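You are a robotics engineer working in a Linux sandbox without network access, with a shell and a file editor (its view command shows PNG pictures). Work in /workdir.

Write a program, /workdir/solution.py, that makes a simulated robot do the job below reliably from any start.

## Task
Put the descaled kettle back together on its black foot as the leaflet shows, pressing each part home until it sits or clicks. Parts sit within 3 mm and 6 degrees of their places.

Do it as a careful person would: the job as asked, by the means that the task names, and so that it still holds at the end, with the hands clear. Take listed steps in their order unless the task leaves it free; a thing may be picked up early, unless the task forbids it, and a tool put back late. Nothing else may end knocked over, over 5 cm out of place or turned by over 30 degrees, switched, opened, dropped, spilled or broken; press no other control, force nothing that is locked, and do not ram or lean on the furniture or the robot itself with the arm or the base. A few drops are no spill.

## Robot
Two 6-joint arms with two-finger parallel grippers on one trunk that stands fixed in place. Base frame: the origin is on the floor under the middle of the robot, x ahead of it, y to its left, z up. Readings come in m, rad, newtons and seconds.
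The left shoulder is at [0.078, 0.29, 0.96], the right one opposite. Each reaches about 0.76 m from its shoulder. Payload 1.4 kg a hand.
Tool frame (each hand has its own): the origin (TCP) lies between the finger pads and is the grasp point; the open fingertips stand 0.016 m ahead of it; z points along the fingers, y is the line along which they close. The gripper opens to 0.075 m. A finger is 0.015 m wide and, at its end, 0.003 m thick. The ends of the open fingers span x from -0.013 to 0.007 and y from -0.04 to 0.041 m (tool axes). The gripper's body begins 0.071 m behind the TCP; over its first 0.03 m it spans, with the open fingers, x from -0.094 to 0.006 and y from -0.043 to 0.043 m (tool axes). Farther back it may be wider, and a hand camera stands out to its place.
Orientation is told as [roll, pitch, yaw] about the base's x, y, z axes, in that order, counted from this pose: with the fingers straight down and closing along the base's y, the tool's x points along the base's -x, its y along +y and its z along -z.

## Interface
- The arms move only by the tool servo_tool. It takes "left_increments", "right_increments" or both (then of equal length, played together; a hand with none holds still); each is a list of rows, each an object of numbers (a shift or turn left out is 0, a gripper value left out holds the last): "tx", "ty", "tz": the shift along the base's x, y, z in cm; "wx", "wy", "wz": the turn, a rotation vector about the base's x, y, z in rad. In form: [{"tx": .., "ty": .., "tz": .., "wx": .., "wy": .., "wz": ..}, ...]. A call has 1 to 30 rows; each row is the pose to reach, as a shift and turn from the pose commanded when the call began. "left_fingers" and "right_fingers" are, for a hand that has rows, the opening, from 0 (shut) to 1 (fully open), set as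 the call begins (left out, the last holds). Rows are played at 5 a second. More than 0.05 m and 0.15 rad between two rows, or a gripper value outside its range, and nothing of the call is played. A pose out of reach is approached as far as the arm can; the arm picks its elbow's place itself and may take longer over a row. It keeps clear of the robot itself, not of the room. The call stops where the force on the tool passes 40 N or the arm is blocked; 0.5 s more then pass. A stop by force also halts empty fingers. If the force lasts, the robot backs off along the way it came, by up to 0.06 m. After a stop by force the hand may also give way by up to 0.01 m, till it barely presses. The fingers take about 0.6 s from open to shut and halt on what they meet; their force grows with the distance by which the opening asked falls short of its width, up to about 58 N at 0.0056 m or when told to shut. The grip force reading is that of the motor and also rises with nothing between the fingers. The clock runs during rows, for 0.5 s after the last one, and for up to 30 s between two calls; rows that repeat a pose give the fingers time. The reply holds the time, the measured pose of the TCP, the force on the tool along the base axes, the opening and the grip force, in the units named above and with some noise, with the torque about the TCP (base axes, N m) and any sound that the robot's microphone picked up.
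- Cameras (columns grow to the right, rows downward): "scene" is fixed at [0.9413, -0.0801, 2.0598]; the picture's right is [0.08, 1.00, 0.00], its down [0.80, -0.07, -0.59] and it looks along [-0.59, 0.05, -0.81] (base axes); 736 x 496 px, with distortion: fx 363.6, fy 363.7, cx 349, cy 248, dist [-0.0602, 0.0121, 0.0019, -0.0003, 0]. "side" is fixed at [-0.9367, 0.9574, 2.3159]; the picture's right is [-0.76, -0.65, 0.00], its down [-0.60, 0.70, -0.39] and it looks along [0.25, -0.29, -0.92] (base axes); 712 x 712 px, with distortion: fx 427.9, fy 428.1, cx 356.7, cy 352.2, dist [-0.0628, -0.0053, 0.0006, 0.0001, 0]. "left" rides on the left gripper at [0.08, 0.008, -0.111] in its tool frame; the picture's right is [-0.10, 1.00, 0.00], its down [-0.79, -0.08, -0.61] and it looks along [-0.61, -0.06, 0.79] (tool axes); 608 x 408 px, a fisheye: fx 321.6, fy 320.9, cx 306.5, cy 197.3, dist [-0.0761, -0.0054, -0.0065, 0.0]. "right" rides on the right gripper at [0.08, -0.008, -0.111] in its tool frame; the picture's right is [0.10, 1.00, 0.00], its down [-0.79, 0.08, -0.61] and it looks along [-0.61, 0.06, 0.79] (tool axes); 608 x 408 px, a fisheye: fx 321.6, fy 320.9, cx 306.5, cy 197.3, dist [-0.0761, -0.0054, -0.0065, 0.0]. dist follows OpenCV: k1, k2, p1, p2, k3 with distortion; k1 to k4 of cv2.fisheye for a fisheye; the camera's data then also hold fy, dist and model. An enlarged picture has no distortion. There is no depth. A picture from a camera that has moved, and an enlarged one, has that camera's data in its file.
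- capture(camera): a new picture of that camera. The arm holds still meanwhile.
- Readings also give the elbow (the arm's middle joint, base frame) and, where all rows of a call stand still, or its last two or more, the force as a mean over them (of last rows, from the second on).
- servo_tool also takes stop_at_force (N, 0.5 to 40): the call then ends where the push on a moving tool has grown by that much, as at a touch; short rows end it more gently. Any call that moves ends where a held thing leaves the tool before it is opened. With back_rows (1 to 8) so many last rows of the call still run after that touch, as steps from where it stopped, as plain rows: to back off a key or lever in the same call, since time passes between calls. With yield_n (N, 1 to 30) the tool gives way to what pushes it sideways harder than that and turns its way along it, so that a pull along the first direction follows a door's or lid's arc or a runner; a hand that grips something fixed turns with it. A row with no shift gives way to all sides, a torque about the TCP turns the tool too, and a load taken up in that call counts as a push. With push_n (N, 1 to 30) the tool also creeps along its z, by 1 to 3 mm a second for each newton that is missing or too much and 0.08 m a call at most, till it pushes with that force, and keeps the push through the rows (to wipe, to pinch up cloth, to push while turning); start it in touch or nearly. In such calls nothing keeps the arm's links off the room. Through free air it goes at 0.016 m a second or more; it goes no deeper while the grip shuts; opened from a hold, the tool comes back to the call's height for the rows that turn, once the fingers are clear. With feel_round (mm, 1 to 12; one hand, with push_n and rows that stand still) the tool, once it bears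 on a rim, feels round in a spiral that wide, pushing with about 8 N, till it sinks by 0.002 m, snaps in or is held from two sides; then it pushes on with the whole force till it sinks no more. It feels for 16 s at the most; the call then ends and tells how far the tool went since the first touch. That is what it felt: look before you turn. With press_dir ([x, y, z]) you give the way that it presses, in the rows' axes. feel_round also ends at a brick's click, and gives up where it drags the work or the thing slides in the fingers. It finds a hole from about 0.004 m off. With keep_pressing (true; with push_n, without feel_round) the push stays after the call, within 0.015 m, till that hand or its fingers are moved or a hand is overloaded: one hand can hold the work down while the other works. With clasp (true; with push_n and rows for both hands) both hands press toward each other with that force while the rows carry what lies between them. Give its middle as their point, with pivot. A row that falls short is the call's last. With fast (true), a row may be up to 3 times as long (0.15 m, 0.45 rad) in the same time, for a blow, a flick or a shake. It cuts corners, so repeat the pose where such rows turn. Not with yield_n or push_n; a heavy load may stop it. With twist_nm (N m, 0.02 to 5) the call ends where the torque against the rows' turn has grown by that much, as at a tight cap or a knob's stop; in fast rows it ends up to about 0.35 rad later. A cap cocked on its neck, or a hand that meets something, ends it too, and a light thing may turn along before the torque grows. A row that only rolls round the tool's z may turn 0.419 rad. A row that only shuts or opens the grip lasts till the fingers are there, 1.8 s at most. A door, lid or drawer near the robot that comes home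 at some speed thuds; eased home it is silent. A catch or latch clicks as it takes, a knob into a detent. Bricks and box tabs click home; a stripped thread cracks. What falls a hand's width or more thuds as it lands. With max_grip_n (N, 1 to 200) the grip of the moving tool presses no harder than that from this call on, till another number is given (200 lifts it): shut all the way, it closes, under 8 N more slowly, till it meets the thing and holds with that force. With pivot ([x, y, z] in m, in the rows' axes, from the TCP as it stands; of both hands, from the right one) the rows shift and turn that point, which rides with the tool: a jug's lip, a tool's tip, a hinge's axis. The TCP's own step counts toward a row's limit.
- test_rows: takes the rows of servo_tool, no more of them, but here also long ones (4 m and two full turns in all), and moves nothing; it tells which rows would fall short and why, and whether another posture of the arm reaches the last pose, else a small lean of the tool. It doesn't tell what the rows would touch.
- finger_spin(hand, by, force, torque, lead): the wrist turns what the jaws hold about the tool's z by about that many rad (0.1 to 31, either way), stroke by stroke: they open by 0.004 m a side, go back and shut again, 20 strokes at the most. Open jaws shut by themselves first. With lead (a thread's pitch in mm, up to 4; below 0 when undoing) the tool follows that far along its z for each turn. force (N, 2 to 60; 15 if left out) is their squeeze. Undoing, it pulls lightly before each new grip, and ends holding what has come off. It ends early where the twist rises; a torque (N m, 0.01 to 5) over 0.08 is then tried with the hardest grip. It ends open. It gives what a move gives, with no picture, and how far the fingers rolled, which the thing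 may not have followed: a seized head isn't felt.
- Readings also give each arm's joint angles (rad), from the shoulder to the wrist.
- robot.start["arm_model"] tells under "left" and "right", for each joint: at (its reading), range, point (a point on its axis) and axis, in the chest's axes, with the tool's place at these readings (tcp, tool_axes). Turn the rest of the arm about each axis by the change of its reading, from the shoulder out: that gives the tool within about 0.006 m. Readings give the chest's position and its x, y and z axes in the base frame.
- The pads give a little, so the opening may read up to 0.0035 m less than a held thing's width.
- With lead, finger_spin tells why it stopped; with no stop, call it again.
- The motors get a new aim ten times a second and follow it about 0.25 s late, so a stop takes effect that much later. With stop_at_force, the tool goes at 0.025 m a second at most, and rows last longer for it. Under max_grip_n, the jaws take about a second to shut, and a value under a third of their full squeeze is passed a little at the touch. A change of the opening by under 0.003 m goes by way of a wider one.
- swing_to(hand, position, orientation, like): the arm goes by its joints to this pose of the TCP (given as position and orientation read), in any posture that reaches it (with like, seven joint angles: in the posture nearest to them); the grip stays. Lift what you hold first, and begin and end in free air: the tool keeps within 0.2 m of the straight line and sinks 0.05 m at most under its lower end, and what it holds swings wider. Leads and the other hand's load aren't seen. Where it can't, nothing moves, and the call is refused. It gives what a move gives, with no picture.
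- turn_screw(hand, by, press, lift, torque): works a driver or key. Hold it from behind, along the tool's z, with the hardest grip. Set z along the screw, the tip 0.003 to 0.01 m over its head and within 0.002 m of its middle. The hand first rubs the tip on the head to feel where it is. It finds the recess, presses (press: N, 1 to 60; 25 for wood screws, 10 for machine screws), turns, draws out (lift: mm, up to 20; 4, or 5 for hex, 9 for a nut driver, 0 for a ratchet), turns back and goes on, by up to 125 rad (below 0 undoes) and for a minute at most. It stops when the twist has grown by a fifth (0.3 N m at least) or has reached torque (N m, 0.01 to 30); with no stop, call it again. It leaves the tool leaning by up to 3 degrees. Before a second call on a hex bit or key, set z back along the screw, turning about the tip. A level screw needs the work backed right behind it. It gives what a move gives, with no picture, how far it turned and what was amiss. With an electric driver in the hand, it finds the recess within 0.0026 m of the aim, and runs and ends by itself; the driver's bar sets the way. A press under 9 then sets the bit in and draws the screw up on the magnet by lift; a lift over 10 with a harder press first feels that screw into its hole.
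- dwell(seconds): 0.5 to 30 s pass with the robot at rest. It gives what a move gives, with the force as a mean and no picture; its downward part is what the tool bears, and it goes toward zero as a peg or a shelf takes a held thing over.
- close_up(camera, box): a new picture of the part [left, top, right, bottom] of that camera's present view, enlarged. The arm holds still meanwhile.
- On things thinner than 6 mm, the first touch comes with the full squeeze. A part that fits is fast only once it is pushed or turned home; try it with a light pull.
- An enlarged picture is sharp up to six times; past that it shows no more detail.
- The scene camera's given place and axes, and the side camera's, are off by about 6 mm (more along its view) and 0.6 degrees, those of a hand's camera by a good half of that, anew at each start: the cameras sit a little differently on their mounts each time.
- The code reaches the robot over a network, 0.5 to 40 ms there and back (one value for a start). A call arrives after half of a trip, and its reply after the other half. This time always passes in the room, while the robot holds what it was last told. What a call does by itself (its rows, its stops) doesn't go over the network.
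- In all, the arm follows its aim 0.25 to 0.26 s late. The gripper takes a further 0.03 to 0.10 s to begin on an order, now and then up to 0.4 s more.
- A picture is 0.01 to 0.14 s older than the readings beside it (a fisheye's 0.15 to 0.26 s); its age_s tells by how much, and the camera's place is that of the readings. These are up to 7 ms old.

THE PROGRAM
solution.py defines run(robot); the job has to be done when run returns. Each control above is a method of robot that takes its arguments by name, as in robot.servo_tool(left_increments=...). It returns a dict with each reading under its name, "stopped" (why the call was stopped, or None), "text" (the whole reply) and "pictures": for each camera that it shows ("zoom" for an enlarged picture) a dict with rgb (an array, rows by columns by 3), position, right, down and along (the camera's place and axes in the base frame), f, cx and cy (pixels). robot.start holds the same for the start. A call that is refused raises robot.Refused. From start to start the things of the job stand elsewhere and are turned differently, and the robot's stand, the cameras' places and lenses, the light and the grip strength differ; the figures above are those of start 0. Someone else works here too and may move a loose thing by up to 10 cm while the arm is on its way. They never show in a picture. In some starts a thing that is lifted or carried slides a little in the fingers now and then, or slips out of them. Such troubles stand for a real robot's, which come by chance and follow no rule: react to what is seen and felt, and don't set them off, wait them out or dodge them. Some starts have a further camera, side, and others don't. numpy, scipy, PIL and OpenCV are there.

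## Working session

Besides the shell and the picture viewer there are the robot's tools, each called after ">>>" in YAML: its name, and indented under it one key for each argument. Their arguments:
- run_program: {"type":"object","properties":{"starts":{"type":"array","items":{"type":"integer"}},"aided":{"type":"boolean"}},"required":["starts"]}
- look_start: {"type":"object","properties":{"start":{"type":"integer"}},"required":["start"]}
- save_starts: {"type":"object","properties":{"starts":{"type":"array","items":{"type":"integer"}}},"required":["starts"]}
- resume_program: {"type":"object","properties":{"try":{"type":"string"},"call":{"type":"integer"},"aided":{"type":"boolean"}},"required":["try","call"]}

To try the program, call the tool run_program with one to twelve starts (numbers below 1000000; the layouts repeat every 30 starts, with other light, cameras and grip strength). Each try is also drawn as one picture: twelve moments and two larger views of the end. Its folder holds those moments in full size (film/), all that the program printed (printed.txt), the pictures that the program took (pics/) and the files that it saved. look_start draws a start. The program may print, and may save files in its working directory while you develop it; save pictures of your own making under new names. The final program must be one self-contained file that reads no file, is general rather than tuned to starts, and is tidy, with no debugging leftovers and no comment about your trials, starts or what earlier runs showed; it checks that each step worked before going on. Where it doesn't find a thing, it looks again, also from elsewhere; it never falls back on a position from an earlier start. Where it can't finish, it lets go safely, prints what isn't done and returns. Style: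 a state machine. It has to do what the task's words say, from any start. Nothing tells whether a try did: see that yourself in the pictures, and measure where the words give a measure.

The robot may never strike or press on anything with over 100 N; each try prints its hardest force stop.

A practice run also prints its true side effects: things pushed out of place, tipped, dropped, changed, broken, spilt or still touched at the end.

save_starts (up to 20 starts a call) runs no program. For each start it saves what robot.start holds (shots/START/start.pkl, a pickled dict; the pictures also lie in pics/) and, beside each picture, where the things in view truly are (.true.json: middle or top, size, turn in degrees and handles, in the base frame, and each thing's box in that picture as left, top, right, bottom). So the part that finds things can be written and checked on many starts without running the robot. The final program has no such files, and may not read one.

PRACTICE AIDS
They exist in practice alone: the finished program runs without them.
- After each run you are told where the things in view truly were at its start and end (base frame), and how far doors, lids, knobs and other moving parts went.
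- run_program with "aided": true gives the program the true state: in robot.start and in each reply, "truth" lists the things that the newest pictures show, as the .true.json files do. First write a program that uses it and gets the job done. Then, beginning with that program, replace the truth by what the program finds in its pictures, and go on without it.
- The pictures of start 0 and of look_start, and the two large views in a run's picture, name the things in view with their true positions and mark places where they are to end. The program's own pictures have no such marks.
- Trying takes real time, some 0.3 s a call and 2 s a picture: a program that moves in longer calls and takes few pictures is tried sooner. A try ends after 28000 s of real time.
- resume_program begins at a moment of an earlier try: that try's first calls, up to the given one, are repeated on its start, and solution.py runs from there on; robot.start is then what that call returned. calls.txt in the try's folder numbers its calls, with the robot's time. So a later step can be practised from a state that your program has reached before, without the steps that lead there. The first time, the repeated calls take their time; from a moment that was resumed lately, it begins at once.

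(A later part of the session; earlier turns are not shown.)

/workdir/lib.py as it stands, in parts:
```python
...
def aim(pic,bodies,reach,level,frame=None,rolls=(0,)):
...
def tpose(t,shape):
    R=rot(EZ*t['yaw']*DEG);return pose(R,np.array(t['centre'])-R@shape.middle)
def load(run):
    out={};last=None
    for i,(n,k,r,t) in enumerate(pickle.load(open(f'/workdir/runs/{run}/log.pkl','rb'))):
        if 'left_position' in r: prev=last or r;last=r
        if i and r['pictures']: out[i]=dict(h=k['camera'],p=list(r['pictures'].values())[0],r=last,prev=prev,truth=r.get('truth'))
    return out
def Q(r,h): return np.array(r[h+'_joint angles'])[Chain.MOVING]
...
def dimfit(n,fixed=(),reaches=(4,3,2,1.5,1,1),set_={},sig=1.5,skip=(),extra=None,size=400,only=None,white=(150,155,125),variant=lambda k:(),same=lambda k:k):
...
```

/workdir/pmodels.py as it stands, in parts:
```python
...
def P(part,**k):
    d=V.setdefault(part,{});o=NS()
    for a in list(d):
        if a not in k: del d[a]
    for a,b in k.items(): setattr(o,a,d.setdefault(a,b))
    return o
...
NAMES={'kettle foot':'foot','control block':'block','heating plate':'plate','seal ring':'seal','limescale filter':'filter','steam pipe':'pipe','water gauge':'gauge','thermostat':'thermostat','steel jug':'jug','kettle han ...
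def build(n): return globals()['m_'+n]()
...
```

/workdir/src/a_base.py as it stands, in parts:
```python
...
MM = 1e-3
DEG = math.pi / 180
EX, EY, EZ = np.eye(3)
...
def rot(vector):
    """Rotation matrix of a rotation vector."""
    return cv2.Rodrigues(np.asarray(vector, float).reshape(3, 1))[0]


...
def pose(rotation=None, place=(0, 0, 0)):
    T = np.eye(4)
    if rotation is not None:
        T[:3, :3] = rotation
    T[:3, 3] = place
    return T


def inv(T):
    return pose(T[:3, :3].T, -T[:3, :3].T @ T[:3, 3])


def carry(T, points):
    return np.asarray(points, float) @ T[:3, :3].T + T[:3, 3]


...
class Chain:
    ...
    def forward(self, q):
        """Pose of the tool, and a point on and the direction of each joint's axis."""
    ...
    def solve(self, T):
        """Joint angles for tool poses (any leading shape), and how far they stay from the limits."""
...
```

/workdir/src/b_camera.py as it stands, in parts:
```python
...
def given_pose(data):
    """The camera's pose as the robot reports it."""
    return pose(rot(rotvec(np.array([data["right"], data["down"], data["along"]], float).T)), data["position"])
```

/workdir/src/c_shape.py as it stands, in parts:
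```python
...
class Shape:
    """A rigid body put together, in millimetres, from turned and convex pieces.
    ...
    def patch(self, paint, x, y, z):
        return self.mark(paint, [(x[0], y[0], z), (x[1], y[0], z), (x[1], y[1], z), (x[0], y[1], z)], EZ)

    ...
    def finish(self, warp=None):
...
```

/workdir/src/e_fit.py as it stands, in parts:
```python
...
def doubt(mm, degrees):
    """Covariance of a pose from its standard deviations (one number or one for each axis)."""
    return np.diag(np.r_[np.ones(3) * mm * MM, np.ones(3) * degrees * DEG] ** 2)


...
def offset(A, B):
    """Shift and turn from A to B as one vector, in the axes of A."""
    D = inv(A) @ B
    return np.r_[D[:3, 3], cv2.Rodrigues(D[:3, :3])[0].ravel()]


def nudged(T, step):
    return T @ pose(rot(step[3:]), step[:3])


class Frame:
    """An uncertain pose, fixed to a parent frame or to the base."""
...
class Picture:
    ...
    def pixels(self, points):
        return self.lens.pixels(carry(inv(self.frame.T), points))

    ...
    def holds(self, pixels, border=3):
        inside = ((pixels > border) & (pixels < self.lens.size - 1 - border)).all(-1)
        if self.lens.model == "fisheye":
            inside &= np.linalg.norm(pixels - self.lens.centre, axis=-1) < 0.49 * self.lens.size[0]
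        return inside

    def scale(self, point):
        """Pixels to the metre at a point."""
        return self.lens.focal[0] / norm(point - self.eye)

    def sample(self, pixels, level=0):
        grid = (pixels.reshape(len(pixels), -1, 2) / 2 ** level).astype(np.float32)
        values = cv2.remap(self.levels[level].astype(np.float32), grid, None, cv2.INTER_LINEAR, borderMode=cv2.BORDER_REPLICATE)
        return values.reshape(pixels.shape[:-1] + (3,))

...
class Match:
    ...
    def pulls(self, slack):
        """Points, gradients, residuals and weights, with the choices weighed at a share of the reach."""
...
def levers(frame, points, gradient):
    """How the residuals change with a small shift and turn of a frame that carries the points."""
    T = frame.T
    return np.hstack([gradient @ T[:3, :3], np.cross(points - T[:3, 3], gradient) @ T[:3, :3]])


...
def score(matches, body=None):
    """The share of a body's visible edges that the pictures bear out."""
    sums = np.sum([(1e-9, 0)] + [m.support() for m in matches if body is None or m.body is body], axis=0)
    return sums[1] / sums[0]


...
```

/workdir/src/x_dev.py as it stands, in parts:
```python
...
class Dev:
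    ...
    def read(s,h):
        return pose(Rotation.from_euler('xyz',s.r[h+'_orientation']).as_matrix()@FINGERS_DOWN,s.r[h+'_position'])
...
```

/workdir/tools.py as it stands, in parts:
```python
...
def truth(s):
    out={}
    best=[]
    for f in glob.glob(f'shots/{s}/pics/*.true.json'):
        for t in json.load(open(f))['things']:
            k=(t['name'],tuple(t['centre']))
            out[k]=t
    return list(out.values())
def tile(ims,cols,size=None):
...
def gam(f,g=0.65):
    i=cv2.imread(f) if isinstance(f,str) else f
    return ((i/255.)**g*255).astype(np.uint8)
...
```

View /tmp/a.png

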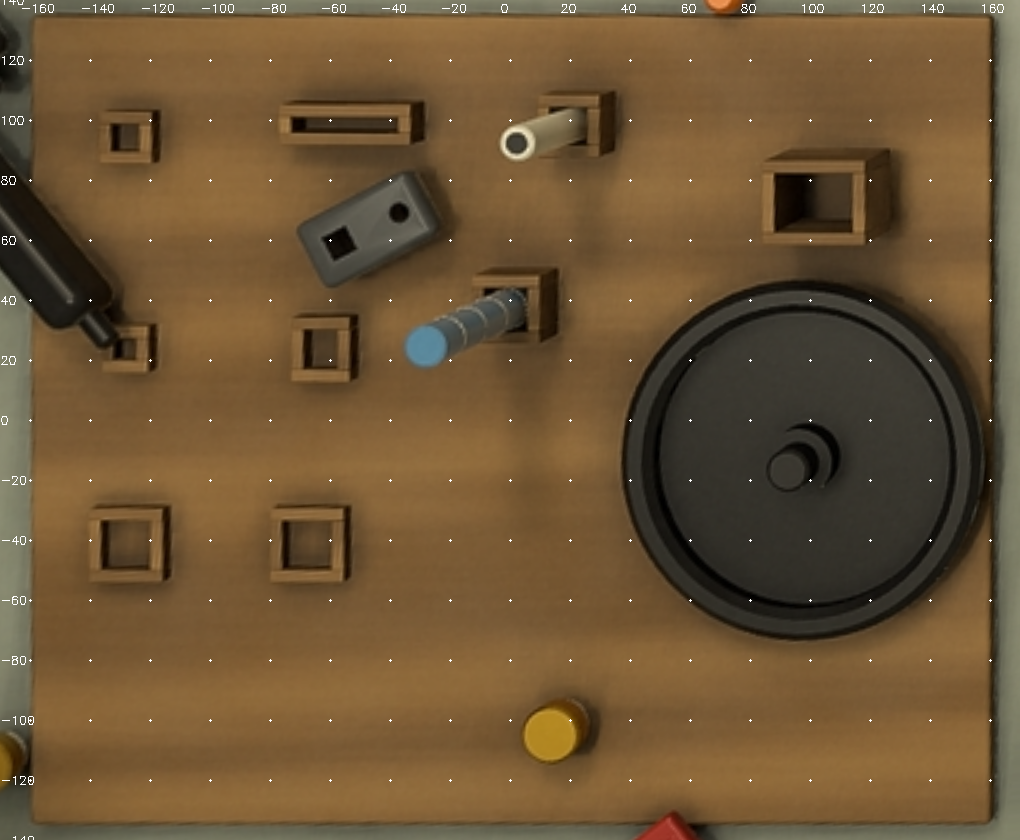

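```bash
cd /workdir && cat >> pmodels.py <<'E'
H0=[(-125,95,8.5,8.5,6.5),(-125,25,8,8,6.5),(-125,-40,12.5,12.5,6.5),(-65,-40,12.5,12.5,6.5),(-60,25,9.5,10.5,7.5),(-50,100,22,6,14),(25,100,10,10,16),(5,40,11,11,18),(110,77,16,14,32)]
def m_rack():
    k={'w':4,'X':160,'Y':135}
    for i,h in enumerate(H0): k.update({a+str(i):v for a,v in zip('xyabh',h)})
    p=P('rack',**k);s=Shape(3).box('wood',(-p.X,p.X),(-p.Y,p.Y),(0,8));s.step=2
    for i in range(9):
        x,y,a,b,h=(getattr(p,c+str(i)) for c in 'xyabh')
        s.box('wood',(x-a,x+a),(y-b,y+b),(8,8+h)).patch('hole',(x-a+p.w,x+a-p.w),(y-b+p.w,y+b-p.w),8+h)
    return s.finish()
E
cat > /tmp/b.py <<'E'
exec(open('/workdir/lib.py').read())
W=pickle.load(open('views.pkl','rb'));CT=pickle.load(open('camtruth.pkl','rb'))[0]
vs=load('004_start0');W['rack']={};T=pose(None,(.513,-.315,.74))
S={n:build(n) for n in NAMES.values()}
B=[Frame(inv(T)@tpose(t,S[NAMES[t['name']]]),None,None,S[NAMES[t['name']]]) for t in truth(0) if t['tilt']==0 and t['name'] in NAMES]
for i,v in vs.items():
    for c in CT:
        if c['h']==v['h']=='right' and np.allclose(c['q'],Q(v['r'],v['h'])): W['rack'][('004_start0',i)]=inv(c['T'])@T;X=c['X']
pickle.dump(W,open('views.pkl','wb'))
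own=build('grip')
ims=dimfit('rack',reaches=(3,2,1.5,1),extra=lambda k,p:B+[Frame(inv(X),p.frame,shape=own)],size=800)
cv2.imwrite('/tmp/a.png',tile(ims[3:12:8],2,(800,540)))
E
time python3 /tmp/b.py
```

```text
rack w=3.78 X=159.32? Y=134.84 x0=-124.96 y0=95.02 a0=8.49 b0=8.36 h0=6.98 x1=-124.80 y1=24.95 a1=7.72 b1=7.73 h1=6.48? x2=-124.80 y2=-40.31 a2=12.01 b2=11.87 h2=6.66 x3=-64.77 y3=-40.41 a3=11.79 b3=11.97 h3=6.83 x4=-59.68 y4=24.71 a4=9.39 b4=10.49 h4=8.23 x5=-49.90 y5=100.07 a5=21.42 b5=6.39 h5=14.08 x6=25.82 y6=99.94 a6=10.12 b6=10.01 h6=17.57 x7=5.57 y7=39.81 a7=10.83 b7=11.01 h7=20.09 x8=110.67? y8=76.97 a8=16.06 b8=13.57 h8=35.80 | 51:0.72 53:1.00 55:0.73 57:0.00 59:0.71 61:0.70 63:0.75 65:0.73 67:0.84 69:0.71 71:0.72 73:0.95 75:0.72 77:0.83 79:0.47 81:0.74 83:0.76 85:0.71 87:0.77 89:0.75 91:0.69 93:0.73 95:0.76 97:0.60
real	0m8.488s
user	0m9.461s
sys	0m0.316s
```

```bash
cd /workdir && cat > camtruth.py <<'E'
exec(open('/workdir/lib.py').read())
own=build('grip');S={n:build(n) for n in NAMES.values()};rack=build('rack');plain=Shape(3).box('wood',(-160,160),(-135,135),(0,8)).finish()
offs={0:([1.3,.44,0,-1.3,-.37,-1.35],[-2.29,.3,1.38,2.09,-.43,1.57]),4:([-1.36,.18,.81,-.14,-.43,-.94],[1.33,.32,.36,-2.88,2.2,2.57]),6:([-1.21,.76,1.42,1.23,-2.14,-3.85],[-.32,.64,1.4,.08,-.48,-.83])}
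out={}
for s in (0,4,6):
    B=[Frame(tpose(t,S[NAMES[t['name']]]),None,doubt((.35,.35,.3),(.02,.02,.3)),S[NAMES[t['name']]]) for t in truth(s) if t['tilt']==0 and t['name'] in NAMES and NAMES[t['name']] not in ('knob','lens','cap','foot')]
    t=[t for t in truth(s) if t['name']=='steam pipe'][0];R=rot(EZ*(t['yaw']+90)*DEG);c=np.array([*t['centre'][:2],.74])-R@[.025,.1,0]
    B+=[Frame(pose(R,c),None,doubt((1,1,.01),(.001,.001,.5)),rack),Frame(pose(R,c+R@[0,.59,0]),None,doubt((10,10,.01),(.001,.001,.5)),plain)]
    pri=[b.local for b in B];vs=list(load(f'004_start{s}').values())
    for v in vs:
        h=v['h'];q=Q(v['r'],h);X=inv(ch[h].forward(q)[0])@given_pose(v['p'])
        v['pic']=pic=Picture(v['p'],Frame(ch[h].forward(q+np.array(offs[s][h=='right'])*DEG)[0]@X,None,doubt(10,3)),(150,155,125));v['X']=X
        v['own']=Frame(inv(X),pic.frame,shape=own)
        aim(pic,B[:-1],24,1,rolls=(-2,0,2))
    for it in range(6):
        for v in vs:
            pic=v['pic'];m,C=fit([pic],B[:-1] if it<3 else B,B+[v['own']],[pic.frame],[8,4,2] if it==0 else [2]);v['C']=C;v['sc']=score(m);v['m']=m
        if it==2:
            m,C=fit([v['pic'] for v in vs if v['sc']>.6 and v['h']=='left'],B[-1:],B,B[-1:],[30,15,8,4,2]);print('plain',score(m),(inv(B[-2].T)@B[-1].T)[:3,3]*1e3)
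        for b,p0 in zip(B,pri):
            if it<3 and b is B[-1]: continue
            H=np.linalg.inv(b.covariance);g=H@offset(p0,b.local)
            for v in vs:
                for m in v['m']:
                    if m.body is b and v['sc']>.55:
                        pts,gr,res,w=m.pulls(.15);J=levers(b,pts,gr);H=H+(J.T*w)@J;g=g+J.T@(w*res)
            b.local=nudged(b.local,-np.linalg.solve(H,g))
    print(s,np.percentile([v['sc'] for v in vs],[0,10,25,50,90]),(inv(B[-2].T)@B[-1].T)[:3,3]*1e3)
    out[s]=[dict(h=v['h'],q=Q(v['r'],v['h']),dq=Q(v['r'],v['h'])-Q(v['prev'],v['h']),T=v['pic'].frame.T,C=v['C'],X=v['X']) for v in vs if v['sc']>.6]
pickle.dump(out,open('camtruth.pkl','wb'))
E
cat > fiterr.py <<'E'
exec(open('/workdir/lib.py').read())
def grav(c,q):
    T,P,A=c.forward(q)
    ms=[(1,1.3,(P[1]+P[2])/2),(2,1.0,(P[2]+P[3])/2),(3,0.45,(P[3]+P[4])/2),(4,0.4,P[5]),(5,0.65,carry(T,[-0.04,0,-0.09]))]
    return np.array([sum(A[j]@np.cross(p-P[j],-9.81*m*EZ) for l,m,p in ms if l>=j) for j in range(6)])
# groups of parameters; evidence maximisation of their prior sizes
G={'off':6,'mountp':3,'mountr':3,'basep':3,'baser':3,'g':6,'dir':6,'sg':6,'q':6,'qq':6,'linkp':18,'linkr':18}
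sl={};i=0
for k,n in G.items(): sl[k]=slice(i,i+n);i+=n
N=i
def model(c,v,y):
    g=lambda k:y[sl[k]];dq=v['q']-[0,.5,1.2,1.1,1.57,0]
    q=v['q']+(g('off')+g('g')*v['g']+g('dir')*np.sign(v['dq'])+g('sg')*np.tanh(v['g']/.1)+g('q')*dq+g('qq')*dq*dq)*DEG
    T=pose(None,c.points[0])@pose(rot(g('baser')*DEG),g('basep')*MM)@pose(None,-c.points[0])
    for j in range(6):
        p=c.points[j];R=rot(g('linkr')[3*j:3*j+3]*DEG)@rot(c.axes[j]*(q[j]-c.zero[j]));T=T@pose(R,p-R@p+g('linkp')[3*j:3*j+3]*MM)
    return T@c.tool@v['X']@pose(rot(g('mountr')*DEG),g('mountp')*MM)
U=np.r_[[MM]*3,[DEG]*3];D=[]
for s,VV in pickle.load(open('camtruth.pkl','rb')).items():
 for h in ('left','right'):
  W=[v for v in VV if v['h']==h];c=ch[h];y=np.zeros(N)
  for v in W: v['g']=grav(c,v['q'])
  e=lambda y:np.concatenate([offset(v['T'],model(c,v,y))/U for v in W]);C=linalg.block_diag(*[v['C']/np.outer(U,U) for v in W])
  for it in range(2):
    r=e(y);J=np.array([(e(y+d*1e-3)-r)/1e-3 for d in np.eye(N)]).T;z=J@y-r
    P=np.r_[[4]*6,[9]*3,[.1]*(N-9)];y=P*(J.T@np.linalg.solve((J*P)@J.T+C+np.diag(np.tile([1]*3+[.05]*3,len(W))),z))
  D.append((s,h,J,z,C))
from scipy.optimize import minimize
def parts(x): return np.concatenate([[np.exp(2*a)]*n for a,n in zip(x,G.values())]),np.exp(2*x[-3:])
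keep=[np.ones(len(d[3]),bool) for d in D]
def nll(x,show=False):
    P,(a,b,k)=parts(x);t=0
    for (s,h,J,z,C),kp in zip(D,keep):
        R=k*C+np.diag(np.tile([a]*3+[b]*3,len(z)//6)+1e4*~kp);L=linalg.cho_factor((J*P)@J.T+R);al=linalg.cho_solve(L,z);t+=z@al/2+np.log(np.diag(L[0])).sum()
        if show:
            y=P*(J.T@al);r=z-J@y;m=(r*np.linalg.solve(R,r)).reshape(-1,6).sum(1);kp&=np.repeat(m<20,6)
            if show>1:print(s,h,kp.sum()//6,len(kp)//6,np.median(np.abs(r.reshape(-1,6)),0)*1.48,{k:y[sl[k]] for k in ('off','g','dir','basep','baser','mountr')})
    return t
x=np.log([1.5,3,.3,1,.2,.2,.1,.1,.2,.1,.5,.1,.5,.1,1])
for it in range(3):
    x=minimize(nll,x,method='L-BFGS-B',options=dict(maxiter=20)).x;nll(x,1+(it==2));print(dict(zip(list(G)+['np','nr','k'],np.exp(x).round(2).tolist())))
E
export OMP_NUM_THREADS=1 OPENBLAS_NUM_THREADS=1; time python3 camtruth.py; time python3 fiterr.py
```

```text
plain 0.8088819459297881 [ -1.18 599.41  -0.  ]
0 [0.31 0.69 0.72 0.73 0.79] [ -2.2 599.4  -0. ]
plain 0.7989883266573125 [ 42.25 596.19  -0.01]
4 [0.49 0.7  0.72 0.77 0.82] [ 41.58 596.84  -0.  ]
plain 0.8443856834137461 [  0.57 601.39  -0.  ]
6 [0.66 0.71 0.72 0.74 0.78] [ -0.36 601.46  -0.  ]
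{'off': 1.4, 'mountp': 2.78, 'mountr': 0.19, 'basep': 6.04, 'baser': 0.69, 'g': 0.12, 'dir': 0.07, 'sg': 0.21, 'q': 0.09, 'qq': 0.01, 'linkp': 0.53, 'linkr': 0.04, 'np': 0.27, 'nr': 0.03, 'k': 0.67}
{'off': 1.4, 'mountp': 2.81, 'mountr': 0.19, 'basep': 6.04, 'baser': 0.69, 'g': 0.13, 'dir': 0.07, 'sg': 0.18, 'q': 0.08, 'qq': 0.0, 'linkp': 0.58, 'linkr': 0.04, 'np': 0.24, 'nr': 0.02, 'k': 0.67}
0 left 21 22 [0.29 0.48 0.54 0.07 0.04 0.03] {'off': array([ 0.06,  0.12, -0.52, -1.46, -0.46, -0.96]), 'g': array([0.  , 0.05, 0.11, 0.05, 0.07, 0.01]), 'dir': array([-0.13,  0.02,  0.01, -0.03, -0.06, -0.04]), 'basep': array([-5.04,  3.41,  1.76]), 'baser': array([-0.01, -0.8 , -0.01]), 'mountr': array([-0.3 ,  0.17,  0.17])}
0 right 24 24 [0.27 0.4  0.25 0.04 0.06 0.03] {'off': array([-0.14,  0.26, -0.78,  3.59, -0.65,  1.62]), 'g': array([ 0.  ,  0.04,  0.08,  0.2 , -0.08,  0.01]), 'dir': array([-0.17, -0.04, -0.02,  0.  , -0.04, -0.  ]), 'basep': array([12.65, -3.66, -5.71]), 'baser': array([-0.14, -0.76, -0.03]), 'mountr': array([-0.01,  0.08,  0.13])}
4 left 23 24 [0.87 0.54 0.42 0.08 0.08 0.06] {'off': array([-0.37, -0.2 ,  0.04,  0.5 , -0.54, -0.75]), 'g': array([ 0.  ,  0.06,  0.03,  0.14, -0.03,  0.01]), 'dir': array([-0.13, -0.03, -0.01, -0.01, -0.06, -0.04]), 'basep': array([ 2.4,  1.6, -3.4]), 'baser': array([-0.05, -0.9 ,  0.09]), 'mountr': array([-0.23, -0.29, -0.22])}
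4 right 23 23 [0.46 0.52 0.27 0.06 0.1  0.05] {'off': array([ 0.6 ,  0.29, -0.74, -2.24,  2.14,  2.55]), 'g': array([ 0.  ,  0.04,  0.02,  0.26, -0.02,  0.01]), 'dir': array([-0.15, -0.02, -0.02, -0.02, -0.04, -0.03]), 'basep': array([-9.72, -0.35, -2.16]), 'baser': array([ 0.04, -0.85,  0.14]), 'mountr': array([-0.14,  0.  ,  0.05])}
6 left 24 24 [0.69 0.39 0.24 0.04 0.07 0.05] {'off': array([-0.32,  0.59, -0.11,  2.2 , -2.39, -3.5 ]), 'g': array([0.  , 0.06, 0.1 , 0.16, 0.09, 0.01]), 'dir': array([-0.17, -0.04, -0.  , -0.01, -0.04, -0.04]), 'basep': array([13.21,  4.  , -1.6 ]), 'baser': array([ 0.12, -1.46,  0.08]), 'mountr': array([-0.19, -0.07,  0.05])}
6 right 23 24 [0.53 0.56 0.41 0.07 0.05 0.05] {'off': array([-0.25,  0.42, -0.61,  1.58, -0.49, -0.69]), 'g': array([ 0.  ,  0.04,  0.05,  0.16, -0.04,  0.  ]), 'dir': array([-0.16, -0.03, -0.01, -0.01, -0.02, -0.01]), 'basep': array([ 6.87, -0.35, -5.6 ]), 'baser': array([-0.07, -1.09, -0.06]), 'mountr': array([-0.18, -0.01, -0.05])}
{'off': 1.4, 'mountp': 2.81, 'mountr': 0.19, 'basep': 6.04, 'baser': 0.69, 'g': 0.13, 'dir': 0.07, 'sg': 0.18, 'q': 0.08, 'qq': 0.0, 'linkp': 0.58, 'linkr': 0.04, 'np': 0.24, 'nr': 0.02, 'k': 0.67}
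real	0m37.110s
user	0m36.256s
sys	0m0.342s

real	0m5.673s
user	0m5.587s
sys	0m0.047s
```

```bash
cd /workdir
sed -i "s/for k in ('off','g','dir','basep','baser','mountr')/for k in ('sg','q','mountp')/" fiterr.py; python3 fiterr.py | cut -c1-260 | sed -n 3,8p
cat > /tmp/b.py <<'E'
exec(open('/workdir/lib.py').read())
for n,k,r,t in pickle.load(open('runs/006_start0/log.pkl','rb')):
    for h in ('left','right'):
        if h+'_fingers' in k: print(h[0],k[h+'_fingers'],r[h+'_gripper_width'],r[h+'_grasp_force'],end='; ')
print()
ims=[]
for s in range(20):
    st=pickle.load(open(f'shots/{s}/start.pkl','rb'));d=st['pictures']['scene']
    t=[t for t in truth(s) if t['name']=='steam pipe'][0];R=rot(EZ*(t['yaw']+90)*DEG);c=np.array([*t['centre'][:2],.74])-R@[.025,.1,0]
    P_=np.array([(np.array(t['centre'])-c)@R for t in truth(s)])
    print(s,np.array(d['position']),int(d['f']),d['rgb'].shape[:2],d.get('model'),'side' in st['pictures'],'rack',c[:2],t['yaw'],P_.min(0)[:2],P_.max(0)[:2],np.array(st['right_position']))
    if s in (0,3,5,9):
        pic=Picture(d,Frame(given_pose(d)),(1,1,1));y,x=np.meshgrid(np.arange(1.1,-.5,-.002),np.arange(.5,-.3,-.002))
        im=pic.sample(pic.pixels(carry(pose(R,c),np.stack([x,y,0*x],-1)))).astype(np.uint8)[:,:,::-1].copy()
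        im[::50,::5]=255;im[::5,::50]=255;ims.append(im)
cv2.imwrite('/tmp/a.png',tile(ims,2))
E
python3 /tmp/b.py
```

```text
0 left 21 22 [0.29 0.48 0.54 0.07 0.04 0.03] {'sg': array([ 0.  ,  0.  , -0.01,  0.15,  0.17,  0.19]), 'q': array([-0.08, -0.  ,  0.09, -0.03, -0.03, -0.04]), 'mountp': array([-1.21, -1.64, -3.1 ])}
0 right 24 24 [0.27 0.4  0.25 0.04 0.06 0.03] {'sg': array([ 0.  ,  0.  , -0.01,  0.16,  0.17,  0.13]), 'q': array([-0.02,  0.  ,  0.04, -0.02,  0.05, -0.03]), 'mountp': array([-2.  ,  1.04, -4.25])}
4 left 23 24 [0.87 0.54 0.42 0.08 0.08 0.06] {'sg': array([ 0.  , -0.  ,  0.  ,  0.19,  0.14,  0.22]), 'q': array([ 0.16, -0.01,  0.07, -0.05,  0.04,  0.02]), 'mountp': array([ 1.23, -2.12, -6.56])}
4 right 23 23 [0.46 0.52 0.26 0.06 0.1  0.05] {'sg': array([ 0.  ,  0.  , -0.01,  0.1 ,  0.16,  0.2 ]), 'q': array([ 0.07, -0.01,  0.02, -0.1 ,  0.  , -0.01]), 'mountp': array([ 0.86, -2.2 , -5.87])}
6 left 24 24 [0.69 0.39 0.24 0.04 0.07 0.05] {'sg': array([ 0.  ,  0.01, -0.  ,  0.14,  0.15,  0.12]), 'q': array([ 0.02, -0.  ,  0.08, -0.01, -0.04, -0.07]), 'mountp': array([-1.3 ,  0.36,  2.26])}
6 right 23 24 [0.53 0.56 0.41 0.07 0.05 0.05] {'sg': array([ 0.  ,  0.01, -0.01,  0.16,  0.13,  0.08]), 'q': array([ 0.02, -0.01,  0.03, -0.02,  0.03, -0.06]), 'mountp': array([ 1.29,  1.67, -0.41])}
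r 1 0.075 0.1; r 0.5 0.0381 0.1; r 0 0.0 44.3; r 1 0.0746 0.0; 
0 [ 0.94 -0.08  2.06] 363 (496, 736) radial True rack [ 0.51 -0.32] -90.0 [-0.17 -0.23] [0.1  0.75] [ 0.26 -0.46  0.97]
1 [0.99 1.29 2.08] 472 (496, 736) radial True rack [ 0.51 -0.32] -90.0 [-0.18 -0.22] [0.11 0.72] [ 0.27 -0.46  0.99]
2 [0.9  0.62 2.02] 478 (496, 736) radial True rack [ 0.41 -0.27] -90.0 [-0.19 -0.19] [0.16 0.75] [ 0.28 -0.44  1.  ]
3 [ 0.02 -0.01  1.48] 372 (496, 736) radial True rack [ 0.46 -0.36] -90.0 [-0.17 -0.14] [0.18 0.74] [ 0.25 -0.48  1.  ]
4 [0.65 0.51 2.29] 442 (496, 736) radial True rack [ 0.46 -0.36] -90.0 [-0.16 -0.17] [0.16 0.71] [ 0.23 -0.5   0.97]
5 [0.51 1.34 1.79] 380 (496, 736) radial True rack [ 0.51 -0.42] -90.0 [-0.17 -0.13] [0.16 0.74] [ 0.34 -0.26  0.99]
6 [ 0.63 -0.3   2.26] 306 (496, 736) radial True rack [ 0.51 -0.32] -90.0 [-0.18 -0.16] [0.12 0.74] [ 0.24 -0.49  1.02]
7 [0.84 0.88 1.96] 407 (496, 736) radial True rack [ 0.51 -0.36] -90.0 [-0.17 -0.16] [0.17 0.61] [ 0.24 -0.49  0.97]
8 [0.72 0.7  2.13] 384 (496, 736) radial True rack [ 0.51 -0.42] -90.0 [-0.14 -0.22] [0.1  0.75] [ 0.24 -0.5   1.02]
9 [0.68 1.58 2.  ] 468 (496, 736) radial True rack [ 0.46 -0.32] -92.0 [-0.14 -0.16] [0.16 0.76] [ 0.26 -0.46  0.97]
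10 [0.8  0.33 2.16] 362 (496, 736) radial True rack [ 0.41 -0.27] -90.0 [-0.19 -0.17] [0.18 0.71] [ 0.27 -0.07  1.  ]
11 [0.87 0.64 2.04] 399 (496, 736) radial True rack [ 0.48 -0.4 ] -89.0 [-0.17 -0.17] [0.11 0.68] [ 0.25 -0.49  0.97]
12 [0.82 0.97 1.9 ] 364 (496, 736) radial True rack [ 0.51 -0.32] -90.0 [-0.17 -0.18] [0.15 0.75] [ 0.28 -0.45  0.97]
13 [0.76 0.92 1.9 ] 372 (496, 736) radial True rack [ 0.41 -0.36] -90.0 [-0.15 -0.15] [0.18 0.74] [ 0.24 -0.48  0.97]
14 [ 0.02 -0.02  1.48] 424 (496, 736) radial True rack [ 0.41 -0.36] -90.0 [-0.16 -0.22] [0.18 0.61] [ 0.33 -0.22  0.97]
15 [0.69 0.54 2.27] 415 (496, 736) radial True rack [ 0.46 -0.22] -90.0 [-0.18 -0.19] [0.18 0.65] [ 0.3  -0.4   0.96]
16 [0.96 0.7  1.95] 481 (496, 736) radial True rack [ 0.46 -0.32] -90.0 [-0.15 -0.23] [0.17 0.67] [ 0.27 -0.46  1.01]
17 [ 0.91 -0.07  2.12] 369 (496, 736) radial True rack [ 0.46 -0.36] -90.0 [-0.15 -0.22] [0.21 0.7 ] [ 0.32 -0.23  0.97]
18 [ 0.62 -0.05  2.29] 335 (496, 736) radial True rack [ 0.41 -0.32] -90.0 [-0.16 -0.18] [0.18 0.74] [ 0.27 -0.46  1.  ]
19 [0.79 0.28 2.3 ] 432 (496, 736) radial True rack [ 0.51 -0.36] -90.0 [-0.19 -0.21] [0.13 0.63] [ 0.25 -0.48  1.  ]
```

View /tmp/a.png

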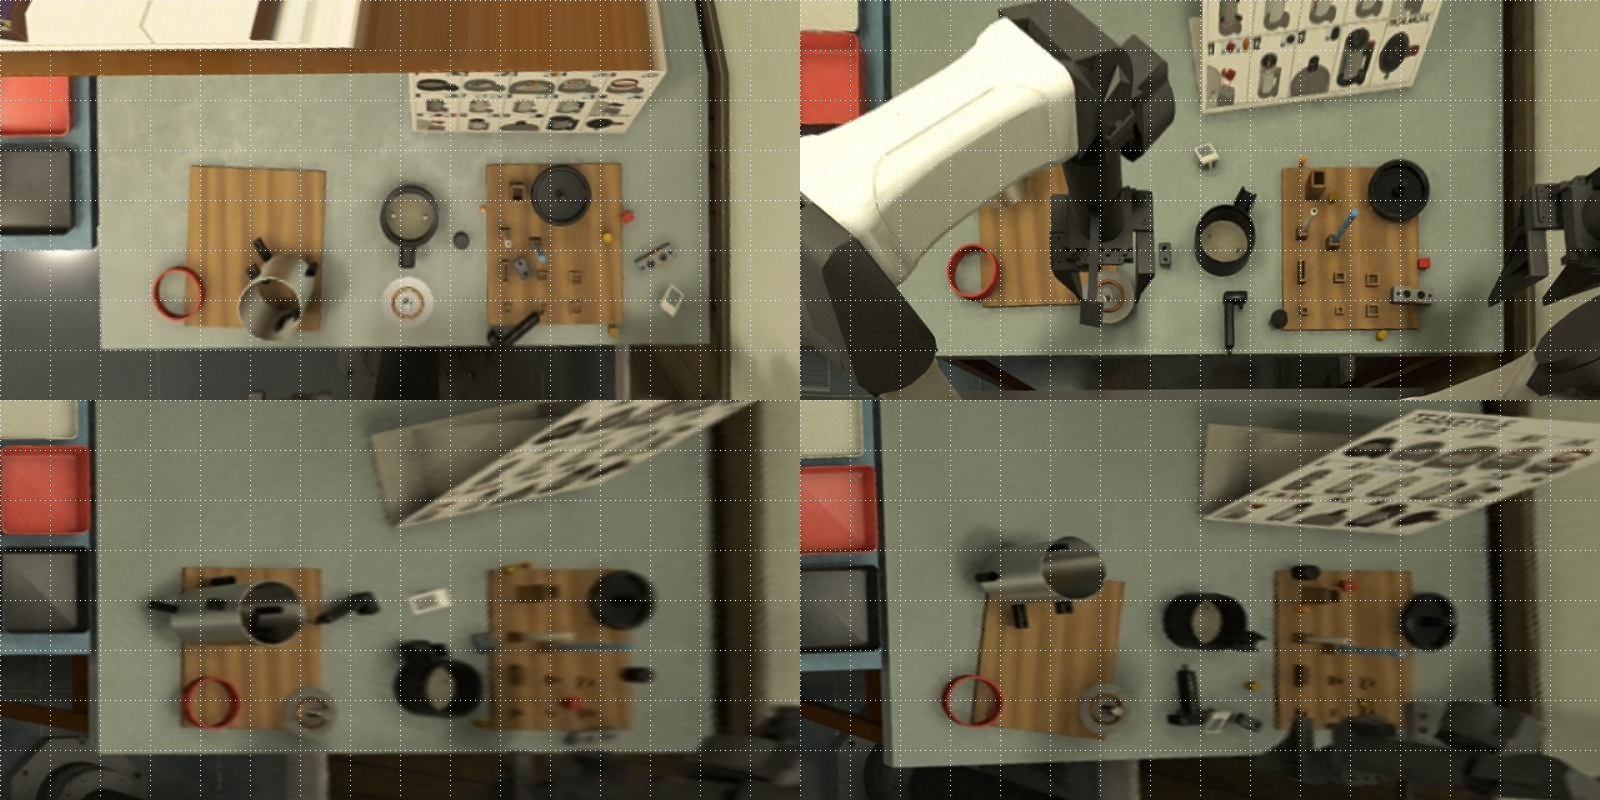

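```bash
cd /workdir && cat > /tmp/b.py <<'E'
exec(open('/workdir/lib.py').read())
CT=pickle.load(open('camtruth.pkl','rb'));ims=[]
for name,rad,ss in (('limescale filter',.04,(6,4)),('kettle handle',.08,(4,))):
  for s in ss:
    t=[t for t in truth(s) if t['name']==name][0];o=[]
    for i,v in load(f'004_start{s}').items():
        for c in CT[s]:
            if c['h']==v['h'] and np.allclose(c['q'],Q(v['r'],v['h'])):
                p=Picture(v['p'],Frame(c['T']),(1,1,1));u=p.pixels(np.array(t['centre']));w=int(rad*p.scale(np.array(t['centre'])))
                if p.holds(u,w) and (u[1]>150+w/2 or abs(u[0]-306)>130): o.append((w,p.levels[0][int(u[1])-w:int(u[1])+w,int(u[0])-w:int(u[0])+w][::-1,::-1,::-1]))
    o.sort(key=lambda a:-a[0]);ims+=[gam(a[1],.7) for a in o[:4]]
cv2.imwrite('/tmp/a.png',tile(ims,4,(300,300)))
E
python3 /tmp/b.py
```

```text
(no output)
```

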